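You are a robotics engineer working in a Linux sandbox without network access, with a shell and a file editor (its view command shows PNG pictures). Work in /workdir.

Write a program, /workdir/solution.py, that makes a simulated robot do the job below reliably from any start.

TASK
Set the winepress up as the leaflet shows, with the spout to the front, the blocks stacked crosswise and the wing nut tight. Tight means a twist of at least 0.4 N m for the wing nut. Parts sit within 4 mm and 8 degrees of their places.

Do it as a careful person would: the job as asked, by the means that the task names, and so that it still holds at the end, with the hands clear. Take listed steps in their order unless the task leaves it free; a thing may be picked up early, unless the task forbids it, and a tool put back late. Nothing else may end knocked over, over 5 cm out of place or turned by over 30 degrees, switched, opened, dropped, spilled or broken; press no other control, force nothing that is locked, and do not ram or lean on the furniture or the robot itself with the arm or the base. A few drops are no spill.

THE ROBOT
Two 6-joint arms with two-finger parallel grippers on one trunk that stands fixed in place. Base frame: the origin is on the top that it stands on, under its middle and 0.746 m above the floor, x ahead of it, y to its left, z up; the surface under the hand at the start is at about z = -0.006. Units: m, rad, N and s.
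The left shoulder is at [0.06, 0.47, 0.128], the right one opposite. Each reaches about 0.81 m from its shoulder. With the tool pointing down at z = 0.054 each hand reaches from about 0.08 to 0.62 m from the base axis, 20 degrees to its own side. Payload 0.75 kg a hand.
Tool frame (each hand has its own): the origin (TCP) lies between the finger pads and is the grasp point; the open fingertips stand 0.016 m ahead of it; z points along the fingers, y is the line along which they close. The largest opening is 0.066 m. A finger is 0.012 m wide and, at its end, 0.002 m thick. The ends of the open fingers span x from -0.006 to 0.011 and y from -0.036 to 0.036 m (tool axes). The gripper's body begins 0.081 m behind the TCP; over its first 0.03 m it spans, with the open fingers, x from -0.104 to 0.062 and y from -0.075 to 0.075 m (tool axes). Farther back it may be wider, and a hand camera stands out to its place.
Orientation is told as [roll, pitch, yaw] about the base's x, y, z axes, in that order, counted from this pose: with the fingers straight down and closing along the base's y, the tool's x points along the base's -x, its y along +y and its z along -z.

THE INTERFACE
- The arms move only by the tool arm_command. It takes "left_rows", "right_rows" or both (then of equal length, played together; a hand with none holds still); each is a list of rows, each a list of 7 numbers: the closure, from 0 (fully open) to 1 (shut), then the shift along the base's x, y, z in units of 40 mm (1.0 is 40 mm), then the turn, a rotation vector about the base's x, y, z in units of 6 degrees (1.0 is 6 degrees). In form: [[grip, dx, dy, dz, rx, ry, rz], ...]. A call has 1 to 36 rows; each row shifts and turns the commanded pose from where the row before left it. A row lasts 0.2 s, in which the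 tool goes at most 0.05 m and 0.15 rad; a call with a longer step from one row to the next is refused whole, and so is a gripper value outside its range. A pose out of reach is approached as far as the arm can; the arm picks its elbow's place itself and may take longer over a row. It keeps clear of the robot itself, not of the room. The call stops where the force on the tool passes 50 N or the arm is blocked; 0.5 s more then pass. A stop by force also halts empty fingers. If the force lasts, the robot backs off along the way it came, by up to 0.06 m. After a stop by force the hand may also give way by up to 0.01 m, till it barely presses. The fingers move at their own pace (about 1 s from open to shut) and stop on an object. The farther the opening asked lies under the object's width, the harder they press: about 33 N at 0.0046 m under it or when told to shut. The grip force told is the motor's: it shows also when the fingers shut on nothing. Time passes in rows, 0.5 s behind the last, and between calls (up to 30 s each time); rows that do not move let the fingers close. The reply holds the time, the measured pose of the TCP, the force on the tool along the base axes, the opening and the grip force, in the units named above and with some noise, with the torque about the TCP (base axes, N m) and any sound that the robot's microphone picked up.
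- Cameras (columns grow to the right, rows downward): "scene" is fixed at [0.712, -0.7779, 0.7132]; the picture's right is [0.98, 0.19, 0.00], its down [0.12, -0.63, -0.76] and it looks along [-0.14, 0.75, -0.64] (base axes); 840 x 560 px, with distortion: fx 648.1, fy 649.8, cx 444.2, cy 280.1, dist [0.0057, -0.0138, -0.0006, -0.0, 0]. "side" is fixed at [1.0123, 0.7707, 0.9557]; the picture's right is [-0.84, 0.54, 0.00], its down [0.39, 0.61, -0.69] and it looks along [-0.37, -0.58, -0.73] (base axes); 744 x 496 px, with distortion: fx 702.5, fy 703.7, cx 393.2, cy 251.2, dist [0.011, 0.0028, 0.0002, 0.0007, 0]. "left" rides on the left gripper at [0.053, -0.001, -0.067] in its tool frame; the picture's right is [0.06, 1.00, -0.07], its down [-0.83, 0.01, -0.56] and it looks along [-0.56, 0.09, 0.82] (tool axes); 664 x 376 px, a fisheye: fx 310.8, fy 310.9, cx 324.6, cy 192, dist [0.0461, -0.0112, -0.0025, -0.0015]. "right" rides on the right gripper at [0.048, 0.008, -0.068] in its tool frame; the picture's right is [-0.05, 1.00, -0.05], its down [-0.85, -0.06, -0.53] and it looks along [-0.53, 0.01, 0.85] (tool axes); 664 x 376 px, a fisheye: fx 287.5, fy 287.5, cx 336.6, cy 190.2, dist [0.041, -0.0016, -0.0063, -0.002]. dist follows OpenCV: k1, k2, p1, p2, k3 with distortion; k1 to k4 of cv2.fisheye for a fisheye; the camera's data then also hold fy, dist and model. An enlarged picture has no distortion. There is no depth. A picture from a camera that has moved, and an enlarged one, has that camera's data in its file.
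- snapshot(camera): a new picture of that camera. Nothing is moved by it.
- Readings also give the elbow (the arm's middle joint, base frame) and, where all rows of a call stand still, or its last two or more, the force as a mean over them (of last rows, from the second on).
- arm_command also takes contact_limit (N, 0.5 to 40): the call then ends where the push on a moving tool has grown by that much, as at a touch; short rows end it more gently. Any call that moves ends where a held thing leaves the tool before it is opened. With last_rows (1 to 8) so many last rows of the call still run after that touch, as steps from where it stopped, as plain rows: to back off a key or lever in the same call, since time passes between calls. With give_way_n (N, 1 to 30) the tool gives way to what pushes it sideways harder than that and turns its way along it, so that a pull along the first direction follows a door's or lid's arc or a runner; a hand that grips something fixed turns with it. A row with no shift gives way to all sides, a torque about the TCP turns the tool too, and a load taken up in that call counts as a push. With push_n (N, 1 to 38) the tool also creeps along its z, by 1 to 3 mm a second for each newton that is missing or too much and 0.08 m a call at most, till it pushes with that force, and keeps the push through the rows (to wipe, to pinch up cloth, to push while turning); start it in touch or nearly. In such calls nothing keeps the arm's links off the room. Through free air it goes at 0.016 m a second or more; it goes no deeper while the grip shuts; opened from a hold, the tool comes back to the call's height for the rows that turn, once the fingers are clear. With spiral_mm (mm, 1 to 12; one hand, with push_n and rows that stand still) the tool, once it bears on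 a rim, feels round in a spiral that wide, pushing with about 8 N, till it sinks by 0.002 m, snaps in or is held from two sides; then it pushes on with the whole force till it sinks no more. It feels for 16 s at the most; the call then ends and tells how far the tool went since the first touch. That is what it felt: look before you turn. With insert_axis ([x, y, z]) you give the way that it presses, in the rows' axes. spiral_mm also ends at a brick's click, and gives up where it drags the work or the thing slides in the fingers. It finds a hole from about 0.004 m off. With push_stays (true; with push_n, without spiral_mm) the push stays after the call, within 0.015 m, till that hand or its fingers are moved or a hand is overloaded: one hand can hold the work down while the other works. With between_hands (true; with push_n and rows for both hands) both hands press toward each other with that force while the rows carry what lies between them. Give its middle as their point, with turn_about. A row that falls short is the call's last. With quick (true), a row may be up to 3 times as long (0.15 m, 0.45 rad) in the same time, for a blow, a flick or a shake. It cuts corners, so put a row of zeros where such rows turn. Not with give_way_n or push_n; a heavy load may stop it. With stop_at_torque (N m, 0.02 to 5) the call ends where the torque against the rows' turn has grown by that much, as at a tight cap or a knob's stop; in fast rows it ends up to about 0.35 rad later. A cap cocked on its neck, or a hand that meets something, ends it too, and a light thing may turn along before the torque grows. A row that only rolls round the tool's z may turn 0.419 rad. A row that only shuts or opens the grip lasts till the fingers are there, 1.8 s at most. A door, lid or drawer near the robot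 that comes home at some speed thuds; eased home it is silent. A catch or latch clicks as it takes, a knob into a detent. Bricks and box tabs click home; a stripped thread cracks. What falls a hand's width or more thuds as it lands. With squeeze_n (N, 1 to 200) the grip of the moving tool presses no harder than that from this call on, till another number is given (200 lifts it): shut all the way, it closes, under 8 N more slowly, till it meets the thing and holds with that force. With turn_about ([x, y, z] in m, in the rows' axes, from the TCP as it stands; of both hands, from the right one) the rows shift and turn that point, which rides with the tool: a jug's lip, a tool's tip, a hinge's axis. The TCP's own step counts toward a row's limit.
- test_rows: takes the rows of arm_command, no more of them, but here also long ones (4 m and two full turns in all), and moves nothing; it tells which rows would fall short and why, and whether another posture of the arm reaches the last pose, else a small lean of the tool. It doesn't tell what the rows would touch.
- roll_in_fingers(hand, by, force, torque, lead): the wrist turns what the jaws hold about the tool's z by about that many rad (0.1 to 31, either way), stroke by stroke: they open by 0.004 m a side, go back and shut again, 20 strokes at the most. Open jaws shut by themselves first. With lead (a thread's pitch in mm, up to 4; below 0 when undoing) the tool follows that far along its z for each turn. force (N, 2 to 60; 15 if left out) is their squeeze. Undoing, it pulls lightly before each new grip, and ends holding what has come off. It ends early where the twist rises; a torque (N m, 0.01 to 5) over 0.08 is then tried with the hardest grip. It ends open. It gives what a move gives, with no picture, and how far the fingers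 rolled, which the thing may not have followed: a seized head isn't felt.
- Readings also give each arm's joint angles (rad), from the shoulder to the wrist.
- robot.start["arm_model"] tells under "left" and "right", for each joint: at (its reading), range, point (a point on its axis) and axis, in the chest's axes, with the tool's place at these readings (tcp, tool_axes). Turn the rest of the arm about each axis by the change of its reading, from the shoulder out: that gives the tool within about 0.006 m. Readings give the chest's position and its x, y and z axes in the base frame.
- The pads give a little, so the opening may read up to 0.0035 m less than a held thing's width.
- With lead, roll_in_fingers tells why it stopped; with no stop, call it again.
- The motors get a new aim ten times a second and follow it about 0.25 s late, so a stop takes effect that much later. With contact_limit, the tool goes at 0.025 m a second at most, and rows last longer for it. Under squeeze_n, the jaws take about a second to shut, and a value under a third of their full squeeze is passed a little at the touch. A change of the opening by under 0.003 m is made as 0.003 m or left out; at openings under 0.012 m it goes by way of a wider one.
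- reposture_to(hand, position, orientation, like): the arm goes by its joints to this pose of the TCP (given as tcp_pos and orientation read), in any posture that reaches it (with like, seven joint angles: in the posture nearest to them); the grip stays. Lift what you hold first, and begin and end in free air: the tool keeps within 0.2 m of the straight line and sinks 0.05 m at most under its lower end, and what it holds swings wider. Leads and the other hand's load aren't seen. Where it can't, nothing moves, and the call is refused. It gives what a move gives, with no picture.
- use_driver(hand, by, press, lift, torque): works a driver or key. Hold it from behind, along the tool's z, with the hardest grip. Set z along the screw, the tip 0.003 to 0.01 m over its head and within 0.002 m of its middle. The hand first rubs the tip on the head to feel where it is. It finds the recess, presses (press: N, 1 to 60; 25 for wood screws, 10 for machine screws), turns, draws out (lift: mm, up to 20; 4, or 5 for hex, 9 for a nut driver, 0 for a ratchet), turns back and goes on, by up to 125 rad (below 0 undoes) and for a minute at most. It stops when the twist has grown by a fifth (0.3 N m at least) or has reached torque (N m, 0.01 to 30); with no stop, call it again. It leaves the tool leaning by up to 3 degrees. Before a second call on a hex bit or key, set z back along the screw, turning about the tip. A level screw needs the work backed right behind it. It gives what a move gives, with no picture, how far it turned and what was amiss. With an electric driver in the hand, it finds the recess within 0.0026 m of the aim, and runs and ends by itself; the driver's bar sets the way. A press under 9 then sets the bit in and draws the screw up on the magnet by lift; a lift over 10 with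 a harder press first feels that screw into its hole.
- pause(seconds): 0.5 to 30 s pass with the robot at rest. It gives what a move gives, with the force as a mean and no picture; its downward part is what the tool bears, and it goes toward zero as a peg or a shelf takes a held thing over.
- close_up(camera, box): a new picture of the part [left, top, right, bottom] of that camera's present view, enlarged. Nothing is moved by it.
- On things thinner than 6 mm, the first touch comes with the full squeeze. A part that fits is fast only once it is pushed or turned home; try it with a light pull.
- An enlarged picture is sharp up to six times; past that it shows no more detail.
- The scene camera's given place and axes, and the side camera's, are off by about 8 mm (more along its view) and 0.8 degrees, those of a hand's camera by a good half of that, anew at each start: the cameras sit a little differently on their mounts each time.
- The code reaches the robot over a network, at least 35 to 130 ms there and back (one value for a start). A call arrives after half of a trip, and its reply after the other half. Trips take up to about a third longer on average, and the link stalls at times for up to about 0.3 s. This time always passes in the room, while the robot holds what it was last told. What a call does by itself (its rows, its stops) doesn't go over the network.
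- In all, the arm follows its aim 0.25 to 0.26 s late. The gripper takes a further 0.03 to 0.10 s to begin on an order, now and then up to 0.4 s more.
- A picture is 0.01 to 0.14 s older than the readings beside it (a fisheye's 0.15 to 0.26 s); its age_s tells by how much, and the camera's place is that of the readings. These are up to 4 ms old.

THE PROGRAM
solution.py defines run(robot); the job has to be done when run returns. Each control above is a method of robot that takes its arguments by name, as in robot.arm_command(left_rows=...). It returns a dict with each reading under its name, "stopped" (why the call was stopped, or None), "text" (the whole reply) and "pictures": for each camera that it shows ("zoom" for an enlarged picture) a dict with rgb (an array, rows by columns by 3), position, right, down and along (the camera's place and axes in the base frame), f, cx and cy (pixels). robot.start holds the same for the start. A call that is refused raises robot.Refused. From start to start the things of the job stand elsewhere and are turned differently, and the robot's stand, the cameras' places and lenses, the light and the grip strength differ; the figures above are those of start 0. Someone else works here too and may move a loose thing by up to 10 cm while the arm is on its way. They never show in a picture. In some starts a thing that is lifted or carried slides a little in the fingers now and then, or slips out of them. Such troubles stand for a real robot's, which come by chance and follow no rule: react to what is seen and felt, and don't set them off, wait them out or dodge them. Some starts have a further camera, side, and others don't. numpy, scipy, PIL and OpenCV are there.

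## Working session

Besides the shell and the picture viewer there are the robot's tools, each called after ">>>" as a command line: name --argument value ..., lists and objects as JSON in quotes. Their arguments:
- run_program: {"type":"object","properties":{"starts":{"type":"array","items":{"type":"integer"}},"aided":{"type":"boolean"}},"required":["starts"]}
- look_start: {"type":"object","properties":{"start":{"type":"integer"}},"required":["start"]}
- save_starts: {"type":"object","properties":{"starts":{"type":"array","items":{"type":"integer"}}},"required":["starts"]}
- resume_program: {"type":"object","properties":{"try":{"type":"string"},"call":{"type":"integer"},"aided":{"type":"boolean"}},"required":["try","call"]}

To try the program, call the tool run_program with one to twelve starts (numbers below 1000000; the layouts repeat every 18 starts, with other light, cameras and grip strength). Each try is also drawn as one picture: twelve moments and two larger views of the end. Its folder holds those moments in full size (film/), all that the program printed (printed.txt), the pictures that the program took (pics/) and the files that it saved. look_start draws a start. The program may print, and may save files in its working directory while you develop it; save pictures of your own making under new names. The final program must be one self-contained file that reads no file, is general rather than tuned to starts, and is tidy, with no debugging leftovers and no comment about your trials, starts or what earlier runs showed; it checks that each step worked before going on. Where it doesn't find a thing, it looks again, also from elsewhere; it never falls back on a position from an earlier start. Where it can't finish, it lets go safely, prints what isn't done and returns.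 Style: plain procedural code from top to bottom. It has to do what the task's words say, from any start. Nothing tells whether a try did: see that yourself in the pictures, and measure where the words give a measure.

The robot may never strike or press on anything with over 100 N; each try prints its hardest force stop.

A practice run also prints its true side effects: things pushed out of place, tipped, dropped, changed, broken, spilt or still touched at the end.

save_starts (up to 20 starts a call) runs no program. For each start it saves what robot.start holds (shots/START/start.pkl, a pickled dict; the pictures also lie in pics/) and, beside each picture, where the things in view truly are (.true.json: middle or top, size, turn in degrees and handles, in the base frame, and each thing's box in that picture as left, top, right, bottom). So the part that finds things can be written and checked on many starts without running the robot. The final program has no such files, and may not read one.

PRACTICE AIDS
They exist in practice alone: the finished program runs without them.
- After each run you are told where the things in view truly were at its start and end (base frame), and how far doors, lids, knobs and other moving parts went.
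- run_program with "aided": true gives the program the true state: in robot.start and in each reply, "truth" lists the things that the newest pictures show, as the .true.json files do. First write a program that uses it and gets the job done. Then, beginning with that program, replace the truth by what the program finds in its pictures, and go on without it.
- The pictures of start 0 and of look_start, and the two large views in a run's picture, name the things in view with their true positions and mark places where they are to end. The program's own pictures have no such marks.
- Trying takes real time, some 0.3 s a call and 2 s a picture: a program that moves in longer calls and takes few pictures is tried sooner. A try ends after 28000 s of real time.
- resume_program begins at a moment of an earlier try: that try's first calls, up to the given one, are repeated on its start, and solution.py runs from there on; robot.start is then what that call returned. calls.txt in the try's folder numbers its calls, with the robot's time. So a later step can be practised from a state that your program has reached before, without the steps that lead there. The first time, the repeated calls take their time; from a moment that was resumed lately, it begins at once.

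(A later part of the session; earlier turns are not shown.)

```bash
cd /workdir && export OMP_NUM_THREADS=1 OPENBLAS_NUM_THREADS=1 && cat dev/tools.py | cut -c1-240; sed -n 125,292p src/b_shapes.py
```

```text
TRUE={'winepress stand':('stand',[0,19.1,107.25]),'juice pan':('pan',[0,-13,14]),'pulp basket':('basket',[0,0,37.5]),'half moon board':('moon',[24.5,0,15]),'press block':('block',[0,0,10]),'pressure plate':('plate',[0,0,11.5]),'wing nut':('
def true_poses(things,s=None):
    out={}; cnt={}
    if s is None: s=[t for t in things if t['name']=='winepress stand'][0]['size'][2]/.2145
    for t in things:
        if t['name'] in TRUE:
            k,mid=TRUE[t['name']]; cnt[k]=cnt.get(k,0)+1; n=f'{k} {cnt[k]}' if k in('moon','block') else k
            out[n]=(frame(t['centre'])@about(Z,t['yaw']*DEG)@frame(-np.array(mid)/1e3*(1 if k in('board','leaflet') else s)),t['tilt'])
    return out,s
def overlay(view,names=None,k=1):
    im=cv2.resize(view['rgb'][...,::-1].copy(),None,fx=k,fy=k,interpolation=cv2.INTER_CUBIC)
    P,_,w,o=visible_edges(view,names or known()+fingers('left')+fingers('right'))
    for p,a in zip((project(view,P)+.5)*k-.5,w): cv2.circle(im,(int(p[0]*16),int(p[1]*16)),10,(0,255,0) if a==1 else (255,200,0),-1,cv2.LINE_AA,4)
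    return im
def sheet(ims,cols,path='/workdir/tmp/a.png',w=520):
    ims=[cv2.resize(i,(w,int(i.shape[0]*w/i.shape[1])),interpolation=cv2.INTER_AREA) for i in ims]; rows=[]
    for i in range(0,len(ims),cols):
        h=max(a.shape[0] for a in ims[i:i+cols]); r=np.zeros((h,w*cols,3),np.uint8)
        for j,a in enumerate(ims[i:i+cols]): r[:a.shape[0],j*w:j*w+w]=a
        rows.append(r)
    cv2.imwrite(path,np.vstack(rows))
        coarse, fine = np.delete(reading(hand, "joint angles"), 2) * JOINT_SIGNS[hand], posture(hand, read_pose(hand))
        state["reply"][hand] = fine if np.abs(fine - coarse).max() < 0.02 else coarse
    return state["reply"][hand]


def camera_pose(picture):
    axes = np.array([picture["right"], picture["down"], picture["along"]]).T
    return frame(picture["position"], Rotation.from_matrix(axes).as_matrix())


def begin(robot):
    count = 6 * len(ENTRIES)
    state.update(robot=robot, reply=robot.start, lenses=robot.start["pictures"], doubt=np.zeros((count, count)), mass=dict(MASS),
                 belief={}, holder={}, aim={}, seats={}, matches={}, placed=[], pushes=0, tried=[], closure=dict.fromkeys(HANDS, 0.0))
    assume("size", np.array([0.97, 1, 1, 1, 1, 1]), [0.03, 0.03, 0.03, 0, 0, 0])
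    for camera, picture in state["lenses"].items():
        if camera in HANDS:
            mount = inverse(read_pose(camera)) @ camera_pose(picture)
            assume(f"camera {camera}", mount, [0.003, 0.003, 0.006] + [0.006] * 3, mount[:3, :3])
            assume(f"joints {camera}", np.zeros(6), [0.015, 0.015, 0.02, 0.04, 0.04, 0.04])
            assume(f"base {camera}", np.zeros(6), [0.006] * 3 + [0.003] * 3)
            assume(f"sway {camera}", np.zeros(6), SWAY)
        else:
            assume(camera, camera_pose(picture), [0.006, 0.006, 0.011] + [0.01] * 3, camera_pose(picture)[:3, :3])


def assume(name, value, spread, axes=np.eye(3)):
    """Starts an entry anew, unrelated to all others."""
    root = np.kron(np.eye(2), axes) * spread
    state["belief"][name] = value
    state["doubt"][entry(name)] = state["doubt"][:, entry(name)] = 0
    state["doubt"][entry(name), entry(name)] = root @ root.T


def saved():
    """What it takes to come back to the present belief."""
    return {"belief": dict(state["belief"]), "doubt": state["doubt"].copy(), "reply": state["reply"]}


def scale():
    return state["belief"]["size"][0]


def factors(name):
    return state["belief"]["size"][SHAPES[kind(name)]["size"]]


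def known(names=THINGS):
    return [name for name in names if name in state["belief"]]


def stack():
    """The stand and the parts that have been set on it."""
    return ["stand", *state["seats"]]


def held(hand):
    return next((name for name, holder in state["holder"].items() if holder == hand), None)


def tool(hand, joints=None):
    """Where the tool truly is, now or at the given joint readings."""
    belief = state["belief"]
    joints = read_joints(hand) if joints is None else joints
    return nudged(links(hand, joints + belief[f"joints {hand}"])[2], belief[f"base {hand}"] + belief[f"sway {hand}"])


def joints_for(hand, pose):
    """The joint readings at which the tool truly has this pose."""
    belief = state["belief"]
    return posture(hand, nudged(pose, -belief[f"base {hand}"] - belief[f"sway {hand}"])) - belief[f"joints {hand}"]


def carrier(name):
    last_word = name.split()[-1]
    return last_word if last_word in HANDS else state["holder"].get(name)


def place(name):
    """The pose of a thing, a finger or a camera in the base frame."""
    hand = carrier(name)
    if name.startswith("finger"):
        return tool(hand) @ frame(Y * reading(hand, "finger_gap") / (2 if "+" in name else -2))
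    return tool(hand) @ state["belief"][name] if hand else state["belief"][name]


def twist(pivot, axes=np.eye(3)):
    """Maps a shift and a turn about a pivot to the same motion told about the base's origin."""
    return np.block([[axes, np.cross(np.eye(3), pivot) @ axes], [np.zeros((3, 3)), axes]])


def influence(name):
    """How each of the filter's numbers moves a thing, a finger or a camera."""
    hand, result = carrier(name), np.zeros((6, len(state["doubt"])))
    parent = tool(hand) if hand else np.eye(4)
    if hand:
        result[:, entry(f"base {hand}")] = result[:, entry(f"sway {hand}")] = twist(parent[:3, 3])
        result[:, entry(f"joints {hand}")] = twist(parent[:3, 3]) @ jacobian(hand, read_joints(hand))
    if name in ENTRIES:
        result[:, entry(name)] = twist(place(name)[:3, 3], parent[:3, :3])
    return result


def corrected(belief, change):
    return {name: nudged(value, change[entry(name)]) if value.ndim == 2 else value + change[entry(name)]
            for name, value in belief.items()}


def loosen(names, spread, pivot=None):
    """Allows that these things have moved together by about so much."""
    motion = twist(place(names[0])[:3, 3] if pivot is None else pivot) * spread
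    root = np.zeros((len(state["doubt"]), 6))
    for name in names:
        root[entry(name)] = np.linalg.solve(influence(name)[:, entry(name)], motion)
    state["doubt"] = state["doubt"] + root @ root.T


def hand_over(name, hand):
    """From now on the thing moves with this hand, or with none."""
    pose, before = place(name), influence(name)
    state["holder"][name] = hand
    state["belief"][name] = inverse(tool(hand)) @ pose if hand else pose
    after, change = influence(name), np.eye(len(state["doubt"]))
    change[entry(name)] += np.linalg.solve(after[:, entry(name)], before - after)
    state["doubt"] = change @ state["doubt"] @ change.T


def rest_on(name, support, height, centred=1.0):
    """Tells the filter that a thing lies level so high above another's origin, and how near to its axis."""
    pose = place(name)
    rows = (inverse(twist(pose[:3, 3])) @ (influence(name) - influence(support)))[:5]
    rows[2, entry("size").start] = -height
    noise = np.diag([centred, centred, 0.0005, 0.004, 0.004]) ** 2
    gain = state["doubt"] @ rows.T @ np.linalg.inv(rows @ state["doubt"] @ rows.T + noise)
    miss = difference(place(support) @ frame(Z * height * scale()), pose)[:5]
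    miss[2] += miss[:2] @ place(support)[:2, 2]
    state["belief"] = corrected(state["belief"], gain @ miss)
    state["doubt"] = state["doubt"] - gain @ rows @ state["doubt"]


def note(reply):
    """Takes new readings. The part of an arm's error that goes with its posture fades as it moves."""
    before = {hand: read_joints(hand) for hand in HANDS}
    state["reply"] = reply
    for hand in HANDS:
        kept, sway = np.exp(-norm(read_joints(hand) - before[hand]) / 1.5), entry(f"sway {hand}")
        state["belief"][f"sway {hand}"] = state["belief"][f"sway {hand}"] * kept
        state["doubt"][sway] *= kept
        state["doubt"][:, sway] *= kept
        state["doubt"][sway, sway] += np.diag(SWAY ** 2) * (1 - kept ** 2)


# ---------------------------------------------------------------- the room that the arms take up

def beads(*strings):
    """Rows of x, y, z and radius for strings of balls, each given in mm as (start, end, radius, count)."""
    return np.concatenate([np.linspace((*a, radius), (*b, radius), count) for a, b, radius, count in strings]) / 1000


UPPER_BEADS = beads(((0, 0, 0), (0, 0, 40), 62, 2), ((0, 0, 90), (0, 0, 240), 32, 7), ((5, 0, 285), (60, 0, 300), 55, 3))
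FORE_BEADS = beads(((40, 0, 0), (60, 0, 0), 50, 2), ((100, 0, 0), (300, 0, 0), 33, 9))
HAND_BEADS = beads(((0, 0, -180), (0, 0, -150), 33, 2), ((-10, 0, -125), (-10, 0, -105), 28, 2), ((3, -62, -85), (3, 62, -85), 22, 9),
                   ((-8, -64, -89), (-8, 64, -89), 22, 2), ((14, -64, -89), (14, 64, -89), 22, 2),
                   ((-52, 0, -121), (-60, 0, -121), 14, 2), ((-76, -10, -120), (-76, 10, -120), 16, 2),
                   ((-95, -10, -108), (-95, 10, -108), 16, 2))
FINGER_BEADS = beads(((-10, 14, -32), (10, 14, -32), 10, 3), ((-15, 16, -48), (22, 16, -48), 12, 4), ((-7, 16, -64), (14, 16, -64), 12, 2))
```

```bash
cd /workdir && export OMP_NUM_THREADS=1 OPENBLAS_NUM_THREADS=1 && cat > tmp/t53.py <<'E'
exec(open('/workdir/dev/off.py').read())
d='050_start108'; V=[restore(d,c) for c in (2,4,6,8,9,10,11)]
restore(d,14); ims=[]
for v in V:
    note(v['reply']); p=project(v,apply(inverse(place(eye(v['camera']))),middle_of('block 2'))[None])[0]
    if in_picture(v,p[None])[0]:
        for im in (overlay(v,list(BLOCKS),3),cv2.resize(v['rgb'][...,::-1],None,fx=3,fy=3,interpolation=cv2.INTER_CUBIC)):
            ims.append(cv2.getRectSubPix(im,(520,420),tuple(map(float,p*3))))
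sheet(ims[::2]+ims[1::2],len(ims)//2)
_trial=trial
def trial(n,p,v):
    r=_trial(n,p,v); print((p[:3,3]*1e3).round(),round(heading(p)/DEG),v[0]['camera'],'->','%.2f'%r[0],(r[1][:3,3]*1e3).round(),round(heading(r[1])/DEG),'tilt %.0f'%(np.arccos(r[1][2,2])/DEG)); return r
for b in BLOCKS: del state['belief'][b]
discover('block',V,SURE_MATCH)
E
python3 tmp/t53.py; grep -h "SURVEY" runs/0[345]*/log.txt | grep "block\|moon\|nut\|plate" | cut -c1-150 | awk '{k=$10 $11 $12; if(k!=l) print; l=k}' | head -40
```

```text
[575. 200.   4.] 168 scene -> 0.76 [574. 202.   5.] 170 tilt 0
[574. 202.   5.] 170 scene -> 0.76 [574. 202.   5.] 170 tilt 0
[588. 133.   4.] 0 left -> 0.78 [586. 133.   5.] -1 tilt 0
[586. 133.   5.] -1 left -> 0.78 [586. 133.   5.] -1 tilt 0
[595. 338.   4.] 162 scene -> 0.74 [595. 339.   5.] 160 tilt 0
[595. 339.   5.] 160 scene -> 0.74 [595. 339.   5.] 160 tilt 0
[600. 245.   4.] 174 left -> 0.77 [600. 245.   5.] 176 tilt 0
[600. 245.   5.] 176 left -> 0.77 [601. 245.   5.] 176 tilt 0
[575. 133.   4.] 0 left -> 0.78 [586. 133.   5.] -1 tilt 0
[586. 133.   5.] -1 left -> 0.78 [586. 133.   5.] -1 tilt 0
[698. 332.   4.] 90 left -> 0.41 [708. 339.  -2.] 88 tilt 10
[708. 339.  -2.] 88 left -> 0.44 [707. 350.  -5.] 88 tilt 11
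[595. 150.   4.] 0 scene -> 0.78 [587. 134.   6.] -1 tilt 0
[587. 134.   6.] -1 scene -> 0.78 [586. 134.   5.] -1 tilt 0
[610. 260.   4.] 174 scene -> 0.76 [602. 246.   6.] 176 tilt 0
[602. 246.   6.] 176 scene -> 0.77 [601. 245.   5.] 176 tilt 0
[582. 218.   4.] 168 scene -> 0.75 [575. 203.   6.] 170 tilt 0
[575. 203.   6.] 170 scene -> 0.76 [574. 202.   5.] 170 tilt 0
[608. 260.   4.] 174 scene -> 0.76 [602. 246.   6.] 176 tilt 0
[602. 246.   6.] 176 scene -> 0.77 [601. 245.   5.] 176 tilt 0
[698. 353.   4.] 90 left -> 0.42 [709. 353.  -1.] 88 tilt 11
[709. 353.  -1.] 88 left -> 0.43 [709. 353.  -2.] 88 tilt 13
[605. 353.   4.] 162 scene -> 0.81 [597. 340.   6.] 161 tilt 0
[597. 340.   6.] 161 scene -> 0.75 [596. 339.   5.] 160 tilt 0
[582. 218.   4.] 168 scene -> 0.75 [575. 203.   6.] 170 tilt 0
[575. 203.   6.] 170 scene -> 0.76 [574. 202.   5.] 170 tilt 0
[565. 188.   4.] 168 right -> 0.76 [573. 201.   4.] 169 tilt 0
[573. 201.   4.] 169 right -> 0.76 [574. 202.   5.] 170 tilt 0
[595. 150.   4.] 0 scene -> 0.78 [587. 134.   6.] -1 tilt 0
[587. 134.   6.] -1 scene -> 0.78 [586. 134.   5.] -1 tilt 0
[700. 380.   4.] 90 left -> 0.38 [712. 358.   2.] 88 tilt 10
[712. 358.   2.] 88 left -> 0.43 [711. 355.  -0.] 88 tilt 13
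[740. 368.   4.] 90 scene -> 0.42 [732. 363.  -4.] 88 tilt 7
[732. 363.  -4.] 88 scene -> 0.42 [729. 358. -11.] 88 tilt 7
[582. 253.   4.] 174 right -> 0.76 [600. 244.   4.] 175 tilt 0
[600. 244.   4.] 175 right -> 0.78 [597. 240.  -1.] 175 tilt 1
[375. 265.   4.] 90 scene -> 0.40 [363. 257.   7.] 88 tilt 7
[363. 257.   7.] 88 scene -> 0.40 [362. 259.   4.] 88 tilt 14
[372. 260.   4.] 90 scene -> 0.42 [362. 261.   5.] 88 tilt 10
[362. 261.   5.] 88 scene -> 0.41 [362. 260.   4.] 88 tilt 14
[765.  75.   4.] 90 scene -> 0.00 [765.  75.   4.] 90 tilt 0
[698. 330.   4.] 90 left -> 0.41 [708. 337.  -1.] 87 tilt 10
[708. 337.  -1.] 87 left -> 0.44 [707. 349.  -5.] 88 tilt 12
[372. 243.   4.] 90 scene -> 0.39 [362. 243.   7.] 87 tilt 14
[362. 243.   7.] 87 scene -> 0.40 [362. 249.   5.] 87 tilt 16
[372. 243.   4.] 90 scene -> 0.39 [361. 244.   6.] 87 tilt 6
[361. 244.   6.] 87 scene -> 0.39 [361. 242.   5.] 87 tilt 14
c585 t920 SURVEY missing [] s 0.943/0.942 [ 3.  2. -0.] front 0 nut [ 1. -0.  0.] y-65 wall 2109
c590 t926 SURVEY missing [] s 0.943/0.942 [ 3.  1. -1.] front 0 nut [-0. -1. -1.] y85 wall 2138
c673 t1053 SURVEY missing [] s 0.943/0.942 [ -5. -29.  -1.] front 19 board [ 8. 28. -1.] y0 leaflet [ 7. 31.  3.] y1 stand [ 0. -0.  0.] y19 pan [0. 2
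c361 t646 SURVEY missing [] s 1.000/0.998 [1. 1. 2.] front -0 basket [1. 0. 0.] y10 moon 1 [-1. -1.  1.] y-5 moon 2 [ 2.  1. 18.] y0 wall 1656
c527 t868 SURVEY missing [] s 1.001/0.998 [ 1. -0.  2.] front 0 basket [-0.  1.  0.] y7 block 3 [  7. -99.  24.] y-44 wall 2135
c477 t806 SURVEY missing [] s 0.957/0.956 [ 1. -2. -1.] front 0 basket [-1.  1. -0.] y6 moon 2 [-0.  2. 19.] y0 wall 1498
c66 t138 SURVEY missing [] s 0.976/0.974 [-3.  2.  1.] front 0 nut [-1.  2. -1.] y39 wall 481
c414 t680 SURVEY missing [] s 0.956/0.956 [ 1. -3. -2.] front -0 block 4 [ 29. -21.  -0.] y0 wall 1244
c227 t385 SURVEY missing [] s 0.977/0.974 [-0.  2. -2.] front -1 moon 2 [ 3. 12. -6.] y-0 wall 788
c18 t54 SURVEY missing [] s 0.934/0.928 [ 3. -7. -1.] front 0 block 2 [-3. -4. -7.] y-1 wall 305
c280 t493 SURVEY missing [] s 0.931/0.928 [ 2. -6.  1.] front 0 leaflet [40.  1.  5.] y3 block 2 [-4. -6. -8.] y-1 wall 990
c233 t396 SURVEY missing [] s 0.972/0.970 [-4.  1. -1.] front 0 moon 1 [-1.  0. 18.] y0 wall 882
```

View /workdir/tmp/a.png

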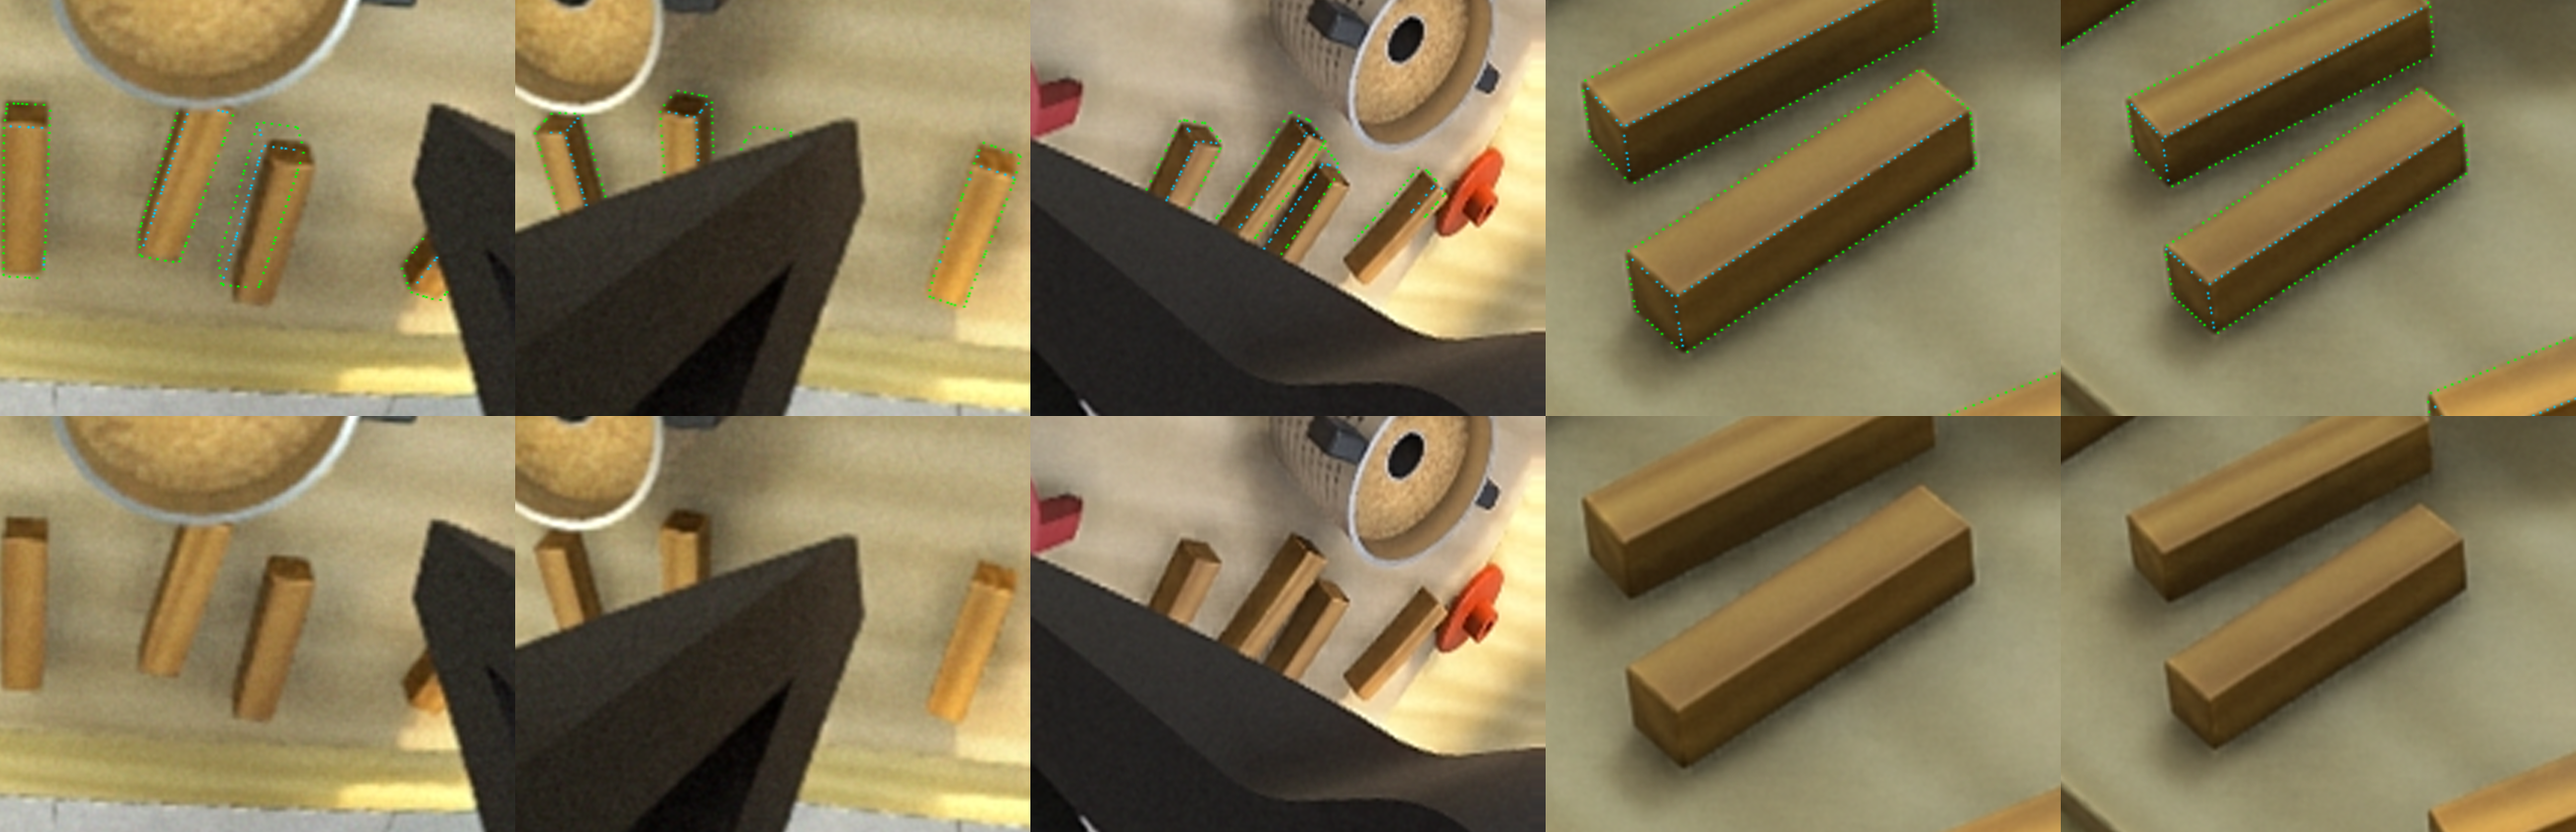

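```bash
cd /workdir && export OMP_NUM_THREADS=1 OPENBLAS_NUM_THREADS=1 && python3 - <<'E'
import json,glob,collections
C=collections.Counter(); S=set()
for f in glob.glob('shots/*/pics/*scene*.true.json'):
    for t in json.load(open(f))['things']:
        if t['name']=='press block': C[t['tilt']]+=1; S.add(tuple(t['size']))
print(C,sorted(S)[-3:])
E
for n in 105 99; do echo == $n; grep -v "look\|glide\|travel" runs/050_start$n/log.txt | grep -i -A9 -B7 "mishap" | cut -c1-220; done; grep -h WIND runs/050_*/log.txt | grep -v " 0 0 gap" | sed 's/pa(.*pl/pl/' | cut -d' ' -f1,4- | cut -c1-170
```

```text
Counter({0: 96}) [(0.086, 0.02, 0.02), (0.087, 0.02, 0.02), (0.088, 0.02, 0.02)]
== 105
c108 t187 PLAN 0.5 left basket goal
c108 t187 PICK basket left at [400.8 254.    8.5] grip [ 13.  -48.5  66.4] tilt 45 wall 529
c117 t204   shut left 0.0036
c118 t207  mass 0.377
c119 t207 PLAN 0.1 left basket goal
c119 t207  put_on
c120 t207 STOPPED stopped in row 7 (left hand): the held thing left the tool; the commanded pose is now the measured one
c120 t212 PRINT Mishap: the left arm stopped: stopped in row 7 (left hand): the held thing left the tool; the commanded pose is now the measured one.
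c120 t212 RECOVER
c136 t231 SURVEY missing [] s 0.976/0.974 [-1.  3. -2.] front -0 pan [ 0. -0.  0.] y-7 wall 597
c139 t231 MISPLACED [] pa(-0,-1 y5)
c139 t231 STEP basket
c139 t231 PLAN 0.5 left basket goal
c141 t247 PICK basket left at [446.2 197.5   8.5] grip [-13.   48.4  66.4] tilt 45 wall 612
c151 t264   shut left 0.0036
c152 t266  mass 0.371
c153 t266 PLAN 0.1 left basket goal
--
c197 t334  hold_out
c201 t343 PLAN 1.7 left moon 2 goal
c201 t343 PICK moon 2 left at [371.2  -0.1 259.5] grip [ 24.4 -21.5  23.4] tilt 45 wall 736
c211 t359   shut left 0.0126
c215 t364 PLAN 2.1 left moon 2 goal
c218 t370  put_on
c224 t378  line_up
c227 t385 PRINT Mishap: something is in the left hand's way.
c227 t385 RECOVER
c227 t385 SURVEY missing [] s 0.977/0.974 [-0.  2. -2.] front -1 moon 2 [ 3. 12. -6.] y-0 wall 788
c230 t385 TURN basket 0.0
c230 t385 MISPLACED [] pa(-0,-1 y5) ba(-0,-2 y-0) mo(-1,-1 y179)
c230 t385 STEP moon
c230 t385 PLAN 3.2 left moon 2 [403.3 190.7   8. ]
c230 t385  put_down
c237 t415  let_go
c242 t420 PLAN 0.4 left moon 2 goal
== 99
c206 t357  sinks False 2.0
c207 t359  line_up
c215 t365  sinks True 10.0
c218 t374  sinks False 2.0
c219 t376  line_up
c229 t385  sinks True 10.0
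c232 t394  sinks False 2.0
c233 t396 PRINT Mishap: the moon does not go down to its place.
c233 t396 RECOVER
c233 t396 SURVEY missing [] s 0.972/0.970 [-4.  1. -1.] front 0 moon 1 [-1.  0. 18.] y0 wall 882
c235 t396 JUMP moon 2 [ 0.1 -0.3 -0.  -0.  -0.  -3.2]
c235 t396 TURN basket 0.0
c235 t396 MISPLACED [] pa(1,0 y3) ba(1,1 y-178) mo(0,1 y177) mo(-0,2 y0)
c235 t396 STEP moon
c235 t396 PLAN 2.9 right moon 1 goal
c235 t396  put_on
c239 t402  line_up
c622 left 0 1 -2 0 0 0 1 -0 0 0 1 gap 0.2 yaw 31 [(0.21, 31.0, 0)] [([0.454, 0.065], 99.0, 0)] pl(0,1 y112) nu(0,1 y-68)
c641 left 0 2 -1 0 0 0 0 -1 3 0 1 gap 0.0 yaw -20 [(0.21, -20.0, 0)] [([0.454, 0.065], 99.0, 0)] pl(0,1 y112) nu(0,1 y-119)
c663 left -5 4 -0 1 0 1 1 3 1 -0 1 gap -0.2 yaw -68 [(0.21, -68.0, 0)] [([0.454, 0.065], 99.0, 0)] pl(0,1 y112) nu(0,1 y-167)
c684 left 0 3 0 0 0 2 3 5 15 14 1 gap -0.4 yaw -113 [(0.21, -113.0, 0)] [([0.454, 0.065], 99.0, 0)] pl(0,1 y112) nu(0,1 y148)
c715 left 9 12 13 17 21 30 45 36 50 60 1 gap -0.5 yaw -157 [(0.209, -157.0, 0)] [([0.454, 0.065], 99.0, 0)] pl(0,1 y110) nu(0,1 y104)
c737 left 22 71 76 80 1 gap -0.5 yaw -172 [(0.209, -172.0, 0)] [([0.451, 0.067], 97.0, 0)] pl(-0,1 y109) nu(-0,-0 y91)
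c698 right 1 -1 2 5 5 5 1 2 3 5 1 gap 0.3 yaw 30 [(0.203, -150.0, 0)] [([0.487, -0.027], -105.0, 0)] pl(-1,2 y172) nu(-0,1 y-45)
c719 right 2 0 6 0 3 4 1 6 -6 0 1 gap 0.2 yaw -16 [(0.203, 164.0, 0)] [([0.487, -0.027], -105.0, 0)] pl(-1,2 y172) nu(-0,1 y-91)
c742 right 3 3 4 -1 0 0 1 -2 -1 6 1 gap -0.0 yaw -63 [(0.203, 117.0, 0)] [([0.487, -0.027], -105.0, 0)] pl(-1,2 y172) nu(-0,1 y-138)
c763 right 4 7 2 3 4 7 1 1 1 11 1 gap -0.2 yaw -118 [(0.203, 62.0, 0)] [([0.487, -0.027], -105.0, 0)] pl(-1,2 y172) nu(-0,1 y167)
c793 right 0 4 5 8 13 12 26 27 28 44 1 gap -0.4 yaw -157 [(0.202, 23.0, 0)] [([0.487, -0.026], -105.0, 0)] pl(0,2 y172) nu(1,1 y128)
c828 right 3 21 35 47 62 58 70 79 90 1 gap -0.5 yaw 168 [(0.202, -11.0, 0)] [([0.487, -0.025], -106.0, 0)] pl(-1,1 y171) nu(-0,1 y95)
c622 left 1 1 1 1 1 1 4 1 2 6 1 gap 0.2 yaw 114 [(0.209, 114.0, 0)] [([0.483, 0.081], -18.0, 0)] pl(1,-1 y-121) nu(1,-0 y132)
c642 left 1 3 1 -0 -0 2 4 1 -4 1 1 gap 0.0 yaw 70 [(0.209, 70.0, 0)] [([0.483, 0.081], -18.0, 0)] pl(1,-1 y-121) nu(1,-0 y88)
c662 left 1 1 1 -0 1 0 3 -1 7 -4 1 gap -0.1 yaw 24 [(0.209, 24.0, 0)] [([0.483, 0.081], -18.0, 0)] pl(1,-1 y-121) nu(1,-0 y42)
c684 left 4 1 0 2 1 1 1 -2 9 4 1 gap -0.4 yaw -24 [(0.209, -24.0, 0)] [([0.483, 0.081], -18.0, 0)] pl(2,-1 y-121) nu(1,-0 y-6)
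c711 left 5 4 7 16 16 18 23 28 39 31 1 gap -0.6 yaw -65 [(0.209, -65.0, 0)] [([0.484, 0.081], -18.0, 0)] pl(1,-1 y-123) nu(-0,-1 y-47)
c739 left 3 42 53 56 69 65 82 1 gap -0.5 yaw -90 [(0.208, -91.0, 0)] [([0.484, 0.081], -18.0, 0)] pl(1,-0 y-125) nu(-0,0 y-73)
c701 left 4 7 2 3 4 2 2 4 3 6 1 gap 0.2 yaw -43 [(0.21, 137.0, 0)] [([0.459, 0.066], 94.0, 0)] pl(-1,-0 y171) nu(-0,-0 y43)
c724 left -7 4 0 3 3 4 4 0 5 2 1 gap 0.0 yaw -86 [(0.21, 94.0, 0)] [([0.459, 0.066], 94.0, 0)] pl(-1,-0 y171) nu(-0,-0 y-0)
c745 left 1 3 -1 1 1 1 1 -1 7 0 1 gap -0.2 yaw -133 [(0.209, 47.0, 0)] [([0.459, 0.066], 94.0, 0)] pl(-1,-0 y171) nu(-0,-0 y-47)
c766 left -0 1 0 -1 0 0 2 3 6 -7 1 gap -0.3 yaw 180 [(0.209, -1.0, 0)] [([0.459, 0.066], 94.0, 0)] pl(-1,-0 y171) nu(-0,-0 y-95)
c805 left 7 21 20 29 49 35 42 50 63 59 1 gap -0.4 yaw 138 [(0.209, -42.0, 0)] [([0.465, 0.071], 88.0, 0)] pl(-1,-0 y172) nu(-0,-0 y-130)
c824 left 2 30 78 89 1 gap -0.4 yaw 127 [(0.209, -52.0, 0)] [([0.465, 0.071], 88.0, 0)] pl(-1,-0 y172) nu(-0,-0 y-140)
c715 right 3 0 3 4 4 4 2 2 1 2 1 gap 0.2 yaw -135 [(0.205, -135.0, 0)] [([0.427, -0.047], 81.0, 0)] pl(1,-1 y112) nu(1,0 y144)
c736 right 1 0 3 2 0 3 2 2 5 3 1 gap 0.0 yaw 178 [(0.205, 178.0, 0)] [([0.427, -0.046], 81.0, 0)] pl(0,-1 y112) nu(-0,0 y97)
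c757 right 1 3 -2 0 3 0 0 1 4 0 1 gap -0.2 yaw 131 [(0.204, 131.0, 0)] [([0.427, -0.046], 81.0, 0)] pl(0,-1 y112) nu(-0,0 y50)
c776 right 2 0 0 0 7 2 1 3 4 1 1 gap -0.4 yaw 82 [(0.204, 82.0, 0)] [([0.427, -0.046], 81.0, 0)] pl(0,-1 y112) nu(-0,0 y1)
c801 right -1 2 7 8 11 9 16 21 15 39 1 gap -0.6 yaw 40 [(0.204, 40.0, 0)] [([0.427, -0.046], 81.0, 0)] pl(0,-1 y111) nu(-0,0 y-41)
c835 right 0 21 36 46 46 57 32 59 38 1 gap -0.6 yaw 4 [(0.204, 4.0, 0)] [([0.42, -0.035], 71.0, 0)] pl(1,-0 y110) nu(-0,0 y-67)
c851 right 4 44 84 1 gap -0.6 yaw -2 [(0.204, -2.0, 0)] [([0.42, -0.035], 71.0, 0)] pl(1,-0 y110) nu(-0,0 y-73)
c866 right 22 83 1 gap -0.6 yaw -4 [(0.204, -3.0, 0)] [([0.42, -0.035], 71.0, 0)] pl(1,1 y109) nu(-0,0 y-74)
c571 left 1 1 2 2 1 3 1 -1 2 1 1 gap 0.4 yaw 88 [(0.206, -92.0, 0)] [([0.41, 0.032], 96.0, 0)] pl(-1,1 y172) nu(0,-0 y172)
c593 left -2 1 -0 -1 0 0 0 -0 1 2 1 gap 0.2 yaw 41 [(0.206, -139.0, 0)] [([0.41, 0.032], 96.0, 0)] pl(-1,1 y172) nu(0,-0 y125)
c612 left 0 0 -1 1 0 2 0 -1 1 1 1 gap -0.0 yaw -8 [(0.206, 172.0, 0)] [([0.41, 0.032], 96.0, 0)] pl(-1,1 y172) nu(0,-0 y76)
c631 left 1 2 -1 0 1 0 3 3 1 0 1 gap -0.3 yaw -57 [(0.205, 123.0, 0)] [([0.41, 0.032], 96.0, 0)] pl(-1,1 y172) nu(0,-0 y27)
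c658 left 0 0 -1 1 3 3 9 9 27 29 1 gap -0.5 yaw -99 [(0.205, 80.0, 0)] [([0.41, 0.032], 96.0, 0)] pl(-1,1 y172) nu(0,-0 y-16)
c686 left -1 27 47 55 58 80 89 1 gap -0.5 yaw -126 [(0.205, 54.0, 0)] [([0.411, 0.032], 96.0, 0)] pl(-1,2 y172) nu(0,1 y-42)
c653 right 1 -1 -2 1 -0 1 1 -0 0 10 1 gap 0.2 yaw -69 [(0.207, 111.0, 0)] [([0.424, -0.032], 106.0, 0)] pl(1,-0 y-28) nu(-0,-0 y5)
c674 right 2 -0 -2 4 1 3 4 0 4 8 1 gap 0.0 yaw -116 [(0.207, 64.0, 0)] [([0.424, -0.032], 106.0, 0)] pl(-0,-0 y-28) nu(0,1 y-42)
c693 right 1 2 -4 6 3 1 1 2 4 0 1 gap -0.2 yaw -160 [(0.207, 20.0, 0)] [([0.424, -0.032], 106.0, 0)] pl(1,-0 y-28) nu(0,1 y-86)
c713 right 1 3 -1 -0 -0 1 1 -1 1 18 1 gap -0.4 yaw 157 [(0.207, -23.0, 0)] [([0.424, -0.032], 106.0, 0)] pl(1,-0 y-28) nu(1,1 y-129)
c749 right 6 3 20 26 25 39 43 53 48 77 1 gap -0.5 yaw 113 [(0.207, -67.0, 0)] [([0.424, -0.033], 105.0, 0)] pl(1,-0 y-27) nu(0,1 y-172)
c770 right 38 64 61 35 1 gap -0.5 yaw 98 [(0.207, -82.0, 0)] [([0.418, -0.03], 96.0, 0)] pl(1,-1 y-27) nu(0,-1 y-178)
```

```bash
cd /workdir && export OMP_NUM_THREADS=1 OPENBLAS_NUM_THREADS=1 && awk '{c=substr($1,2)+0} c>=215 && c<=228' runs/050_start105/log.txt | sed 's/f[-+][a-z]*:[0-9]* //g; s/block[0-9]:[0-9]* //g' | cut -c1-220; echo; awk '{c=substr($1,2)+0} c>=186 && c<=250' runs/050_start99/log.txt | sed 's/f[-+][a-z]*:[0-9]* //g; s/block[0-9]:[0-9]* //g; s/plate:[0-9]* //; s/nut:[0-9]* //' | grep -v "look scene\|look left" | cut -c1-200
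```

```text
c215 t364   look left moon2:58 moon1:66 | moon 2 true [-60.8 109.2 251.9] y86 t1 err [-1.1  0.5 -0.1] y0 t1
c215 t364 PLAN 2.1 left moon 2 goal
c217 t370   travel right [ 0.4  0.1  2.  -0.7 -0.3  0.2]
c218 t370   look right stand:67 pan:49 basket:56 plate:49 nut:60 moon2:63 | moon 2 true [-60.8 109.2 251.9] y86 t1 err [-1.1  0.4  0.3] y0 t1
c218 t370  put_on
c219 t378   travel left [-3.3 -1.   2.8  2.1 -0.3  0. ]
c222 t378   look left moon2:57 stand:70 pan:70 basket:60 nut:64 | moon 2 true [-12.3   3.1 139.9] y180 t2 err [-0.2  0.3  0.3] y0 t2
c222 t378   look right stand:71 pan:71 basket:57 nut:76 moon2:74 | moon 2 true [-12.3   3.1 139.9] y180 t2 err [-0.1  0.1  0.3] y0 t2
c222 t378   look scene stand:76 pan:76 basket:72 moon1:79 moon2:68 | moon 2 true [-12.3   3.1 139.9] y180 t2 err [ 0.  -0.1  0.2] y0 t2
c224 t378   look right stand:54 pan:50 basket:47 plate:45 nut:63 moon2:56 | moon 2 true [-12.3   3.1 139.9] y180 t2 err [ 0.  -0.1  0.2] y0 t2
c224 t378   look scene | moon 2 true [-12.3   3.1 139.9] y180 t2 err [ 0.  -0.1  0.2] y0 t2
c224 t378  line_up
c225 t382   glide left [-0.4  0.4 -3.   0.3 -0.1  0. ]
c226 t383   glide left [-0.5  0.7 -3.2  0.2 -0.   0.3]
c227 t385   glide left [ 1.  -1.1 13.7 -0.9 -0.8  0.2]
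c227 t385 PRINT Mishap: something is in the left hand's way.
c227 t385 RECOVER
c227 t385 SURVEY missing [] s 0.977/0.974 [-0.  2. -2.] front -1 moon 2 [ 3. 12. -6.] y-0 wall 788

c186 t321   glide right [ 0.2  1.   1.1  0.1 -0.  -0.2]
c187 t322   shut right 0.0125
c188 t324   glide right [ 1.   0.5 -1.  -0.4  0.2 -0.2]
c188 t324  mass 0.040
c189 t324   look right moon1:67 | moon 1 true [-375.6  136.2   23.5] y-51 t0 err [-0.1  3.4  0.5] y-1 t0
c189 t324 PLAN 0.1 right moon 1 goal
c189 t324  put_on
c191 t339   travel right [ 2.   1.5 -7.8 -0.2  0.6  0.4]
c194 t339   look right moon1:64 stand:70 basket:70 moon2:47 | moon 1 true [ 13.2  -1.8 129.5] y1 t1 err [ 0.3 -0.7 -0.6] y-1 t1
c194 t339  line_up
c195 t342   glide right [ 0.3 -0.9 -0.9 -0.   0.2 -0.1]
c196 t344   glide right [ 1.   0.1  1.5  0.3 -0.1 -0.2]
c197 t345   glide right [ 0.8  0.2  1.3  0.1  0.  -0.1]
c200 t345   look right moon1:63 pan:76 basket:66 moon2:56 stand:76 | moon 1 true [ -1.1  -0.9 120.5] y1 t0 err [-0.1 -0.   0.1] y-1 t0
c201 t348   glide right [-0.1 -1.3 -0.2  0.  -0.   0. ]
c203 t348   look right moon1:60 pan:80 basket:69 moon2:51 stand:80 | moon 1 true [ -1.8   0.4 102.5] y1 t0 err [-0.3 -0.4 -0.2] y-1 t0
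c203 t348  sinks True 10.0
c204 t351   glide right [ 1.  -1.   7.6  0.1 -0.7 -0. ]
c206 t357  sinks False 2.0
c207 t359   glide right [-1.  -0.3  2.1  0.7  0.1 -0.2]
c207 t359  line_up
c208 t360   glide right [-1.   1.6  2.8  0.1  0.1  0.1]
c209 t362   glide right [-0.6 -0.7 -1.2 -0.4 -0.   0.1]
c212 t362   look right moon1:64 pan:47 basket:29 moon2:36 stand:47 | moon 1 true [ -1.8   0.4 118.5] y1 t1 err [-0.1 -0.2 -1. ] y-1 t1
c213 t365   glide right [ 0.6 -0.3  0.9 -0.2  0.1 -0.1]
c215 t365   look right moon1:58 pan:78 basket:28 moon2:28 stand:78 | moon 1 true [ -1.1  -0.9 103.5] y1 t0 err [-0.7  0.4 -0. ] y-1 t0
c215 t365  sinks True 10.0
c216 t368   glide right [ 2.4  1.   6.8  0.1 -1.4  0.5]
c218 t374  sinks False 2.0
c219 t376   glide right [-0.2 -0.7  1.9  0.1 -0.  -0.3]
c219 t376  line_up
c220 t377   glide right [-0.9 -0.3  0.4  0.2  0.1 -0.1]
c221 t378   glide right [-1.5  0.6  0.5  0.   0.3  0.2]
c222 t380   glide right [ 0.5  1.6  2.7  0.3 -0.3  0.3]
c223 t381   glide right [ 0.1 -0.   0.1 -0.1  0.  -0.1]
c226 t381   look right moon1:61 pan:73 basket:32 moon2:5 stand:73 | moon 1 true [ -0.8   0.5 119.5] y0 t1 err [-1.2  0.2  0.3] y0 t1
c227 t385   glide right [ 0.  -1.1  0.9 -0.4  0.1 -0. ]
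c229 t385   look right moon1:59 pan:75 basket:26 moon2:9 stand:75 | moon 1 true [ -1.8   0.8 102.5] y0 t0 err [-0.8  0.   0.6] y0 t0
c229 t385  sinks True 10.0
c230 t387   glide right [ 1.5  0.6  7.9  0.6 -0.9  0.3]
c232 t394  sinks False 2.0
c233 t396   glide right [-1.5 -0.4  0.8  0.2 -0.3 -0.1]
c233 t396 PRINT Mishap: the moon does not go down to its place.
c233 t396 RECOVER
c233 t396 SURVEY missing [] s 0.972/0.970 [-4.  1. -1.] front 0 moon 1 [-1.  0. 18.] y0 wall 882
c235 t396 JUMP moon 2 [ 0.1 -0.3 -0.  -0.  -0.  -3.2]
c235 t396 TURN basket 0.0
c235 t396 MISPLACED [] pa(1,0 y3) ba(1,1 y-178) mo(0,1 y177) mo(-0,2 y0)
c235 t396 STEP moon
c235 t396 PLAN 2.9 right moon 1 goal
c235 t396  put_on
c236 t402   travel right [-2.4 -0.7 -0.9  0.1  0.5  0.3]
c239 t402   look right moon1:61 stand:73 basket:73 moon2:49 | moon 1 true [ 13.3   2.3 136.5] y1 t1 err [-0.9 -0.5  0.4] y-1 t1
c239 t402  line_up
c240 t405   glide right [ 0.7  1.1  3.6 -0.2 -0.2 -0.1]
c241 t406   glide right [-0.   0.2  0.2 -0.  -0.2 -0.1]
c244 t406   look right moon1:63 pan:78 basket:64 moon2:54 stand:78 | moon 1 true [ -0.8   0.5 119.5] y0 t0 err [-0.1 -0.4 -0.1] y-0 t0
c245 t409   glide right [ 0.5 -1.1 -0.4  0.1  0.2 -0.4]
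c247 t409   look right moon1:59 pan:78 basket:67 moon2:47 stand:78 | moon 1 true [ -2.1  -0.2 102.5] y0 t0 err [ 0.1  0.2 -0.2] y-0 t0
c247 t409  sinks True 10.0
c248 t412   glide right [ 1.1 -0.4  7.6  0.1 -1.   0.3]
```

```bash
cd /workdir && export OMP_NUM_THREADS=1 OPENBLAS_NUM_THREADS=1 && python3 dev/trace.py 050_start99 170 290 | cut -c1-170;  awk '{c=substr($1,2)+0} c>=248 && c<=290' runs/050_start99/log.txt | grep -v "look" | cut -c1-200;  python3 dev/trace.py 050_start105 222 232; cat > tmp/t54.py <<'E'
exec(open('/workdir/dev/off.py').read())
ims=[]
for d,cs in (('050_start99',(202,203,211,212)),('050_start105',(220,228,229,230))):
    for c in cs:
        v=restore(d,c); p=project(v,apply(inverse(place(eye(v['camera']))),place('stand')[:3,3]+.11*Z)[None])[0]
        k=3 if v['camera'] in HANDS else 1.3
        im=cv2.resize(v['rgb'][...,::-1],None,fx=k,fy=k,interpolation=cv2.INTER_CUBIC)
        ims.append(cv2.getRectSubPix(im,(700,600),tuple(map(float,p*k))))
sheet(ims,4,w=430)
E
python3 tmp/t54.py
```

```text
173 right st [442. -27.] 106 pa(-1,0,34 y2) ba(-2,1,37 y-179) mo(2,0,93 y-179)
192 right st [442. -27.] 106 pa(-1,0,34 y2) ba(-2,1,37 y-179) mo(2,0,93 y-179) mo(13,-2,130 y1)
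198 right st [442. -27.] 106 pa(-1,0,34 y2) ba(-2,1,37 y-179) mo(2,0,93 y-179) mo(-1,-1,121 y1)
202 right st [442. -27.] 106 pa(-1,0,34 y2) ba(-2,1,37 y-179) mo(2,0,93 y-179) mo(-2,0,103 y1)
210 right st [442. -27.] 106 pa(-0,-0,34 y2) ba(1,-0,37 y-179) mo(1,-1,93 y176) mo(-2,1,119 y1)
211 left st [442. -27.] 106 pa(-0,-0,34 y2) ba(1,-0,37 y-179) mo(1,-1,93 y176) mo(-2,0,119 y1)
214 right st [442. -27.] 106 pa(-0,-0,34 y2) ba(1,-0,37 y-179) mo(1,-1,93 y176) mo(-1,-1,104 y1)
224 right st [442. -27.] 106 pa(-0,1,34 y3) ba(1,1,37 y-178) mo(-1,1,93 y177) mo(-1,1,120 y0)
228 right st [442. -27.] 106 pa(-0,1,34 y3) ba(1,1,37 y-178) mo(-1,1,93 y177) mo(-2,1,103 y0)
234 left st [442. -27.] 106 pa(1,1,34 y3) ba(1,1,37 y-178) mo(0,1,93 y177) mo(-0,2,121 y0)
237 right st [442. -27.] 106 pa(1,1,34 y3) ba(1,1,37 y-178) mo(0,1,93 y177) mo(13,2,137 y1)
242 right st [442. -27.] 106 pa(1,1,34 y3) ba(1,1,37 y-178) mo(0,1,93 y177) mo(-1,1,120 y0)
246 right st [442. -27.] 106 pa(1,1,34 y3) ba(1,1,37 y-178) mo(0,1,93 y177) mo(-2,-0,103 y0)
250 right st [442. -27.] 106 pa(1,1,34 y3) ba(2,0,37 y-178) mo(-1,2,95 y0) mo(0,1,93 y179)
257 right st [442. -27.] 106 pa(1,1,34 y3) ba(2,0,37 y-178) mo(0,1,93 y179) mo(1,1,93 y1)
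276 left st [442. -27.] 106 pa(1,1,34 y3) ba(2,0,37 y-178) mo(0,1,93 y179) mo(1,1,93 y1) bl(-4,27,153 y-179)
284 left st [442. -27.] 106 pa(1,1,34 y3) ba(2,0,37 y-178) mo(0,1,93 y179) mo(1,1,93 y1) bl(-0,21,131 y-178)
288 left st [442. -27.] 106 pa(1,1,34 y3) ba(2,0,37 y-178) mo(0,1,93 y179) mo(1,1,93 y1) bl(-1,20,127 y-178)
c248 t412   glide right [ 1.1 -0.4  7.6  0.1 -1.   0.3]
c251 t415  sinks True 2.0
c252 t417   glide right [ 0.4 -0.5  2.2  0.3 -0.2  0. ]
c253 t419   glide right [-0.4 -0.2  3.   0.3 -0.3  0. ]
c253 t419  let_go
c256 t424   glide right [ 0.3  1.7 -0.2  0.3  0.3  0.2]
c259 t424 TURN basket 0.0
c259 t424 SITS True moon 1 [-0.9  0.7  0.3 -0.3 -0.  -0.1] | moon 1 true [ 1.4  0.5 92.5] y1 t0 err [-0.4 -0.3  0.1] y-1 t0
c259 t424 SITS True moon 2 [-0.4 -0.  -0.2 -0.4 -0.  -2.5] | moon 2 true [ 0.1  1.  92.5] y179 t0 err [ 0.1  0.1 -0. ] y-1 t0
c259 t424 STEP lower
c259 t424 PLAN 1.0 left block 1 goal
c261 t432   travel right [ 1.5 -1.2  5.6  0.6  0.3 -0.2]
c262 t432 PICK block 1 left at [518.2 101.7   7.6] grip [31.1 -0.  11.2] tilt 27 wall 952
c263 t436   travel left [-3.6  3.6 -8.7  0.5  0.9 -0.1]
c266 t440   glide left [ 2.9 -1.7  0.8 -0.1 -0.5  0.2]
c267 t442   glide left [-0.5 -0.4 -1.7 -0.   0.2  0.3]
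c269 t444   glide left [-2.3  1.1 -2.8  0.2  0.4 -0. ]
c270 t445   glide left [-0.7 -0.4 -1.7  0.   0.1 -0. ]
c271 t447   glide left [ 0.5 -0.5  0.2 -0.1  0.1 -0.2]
c272 t448   shut left 0.0182
c273 t450   glide left [ 2.2 -1.5  7.4 -0.5 -0.6  0.2]
c273 t450  mass 0.020
c274 t450 PLAN 0.0 left block 1 goal
c274 t450  put_on
c275 t463   travel left [ 3.1 -1.5  0.6 -0.3  0.7  0.1]
c278 t463  line_up
c279 t466   glide left [-0.1  1.  -2.1  0.2  0.1 -0.1]
c280 t468   glide left [ 1.4 -0.5  0.2 -0.1 -0.1 -0.1]
c281 t469   glide left [ 1.1  0.7  0.7 -0.2 -0.3  0.3]
c282 t471   glide left [-0.3  1.2 -0.6  0.1  0.2  0. ]
c283 t472   glide left [ 0.5 -0.   0.8  0.1  0.2  0. ]
c287 t475   glide left [ 1.3 -0.4  2.4  0.  -0.4  0.1]
c289 t475  sinks True 2.5
c290 t477   glide left [-0.2  1.1 -2.5  0.   0.  -0. ]
222 scene st [478.  67.] 94 pa(-0,-1,33 y5) ba(-0,-2,37 y-0) mo(-12,3,140 y180)
228 left st [478.  67.] 94 pa(-0,-1,33 y5) ba(-0,-2,37 y-0) mo(-0,-1,134 y179)
```

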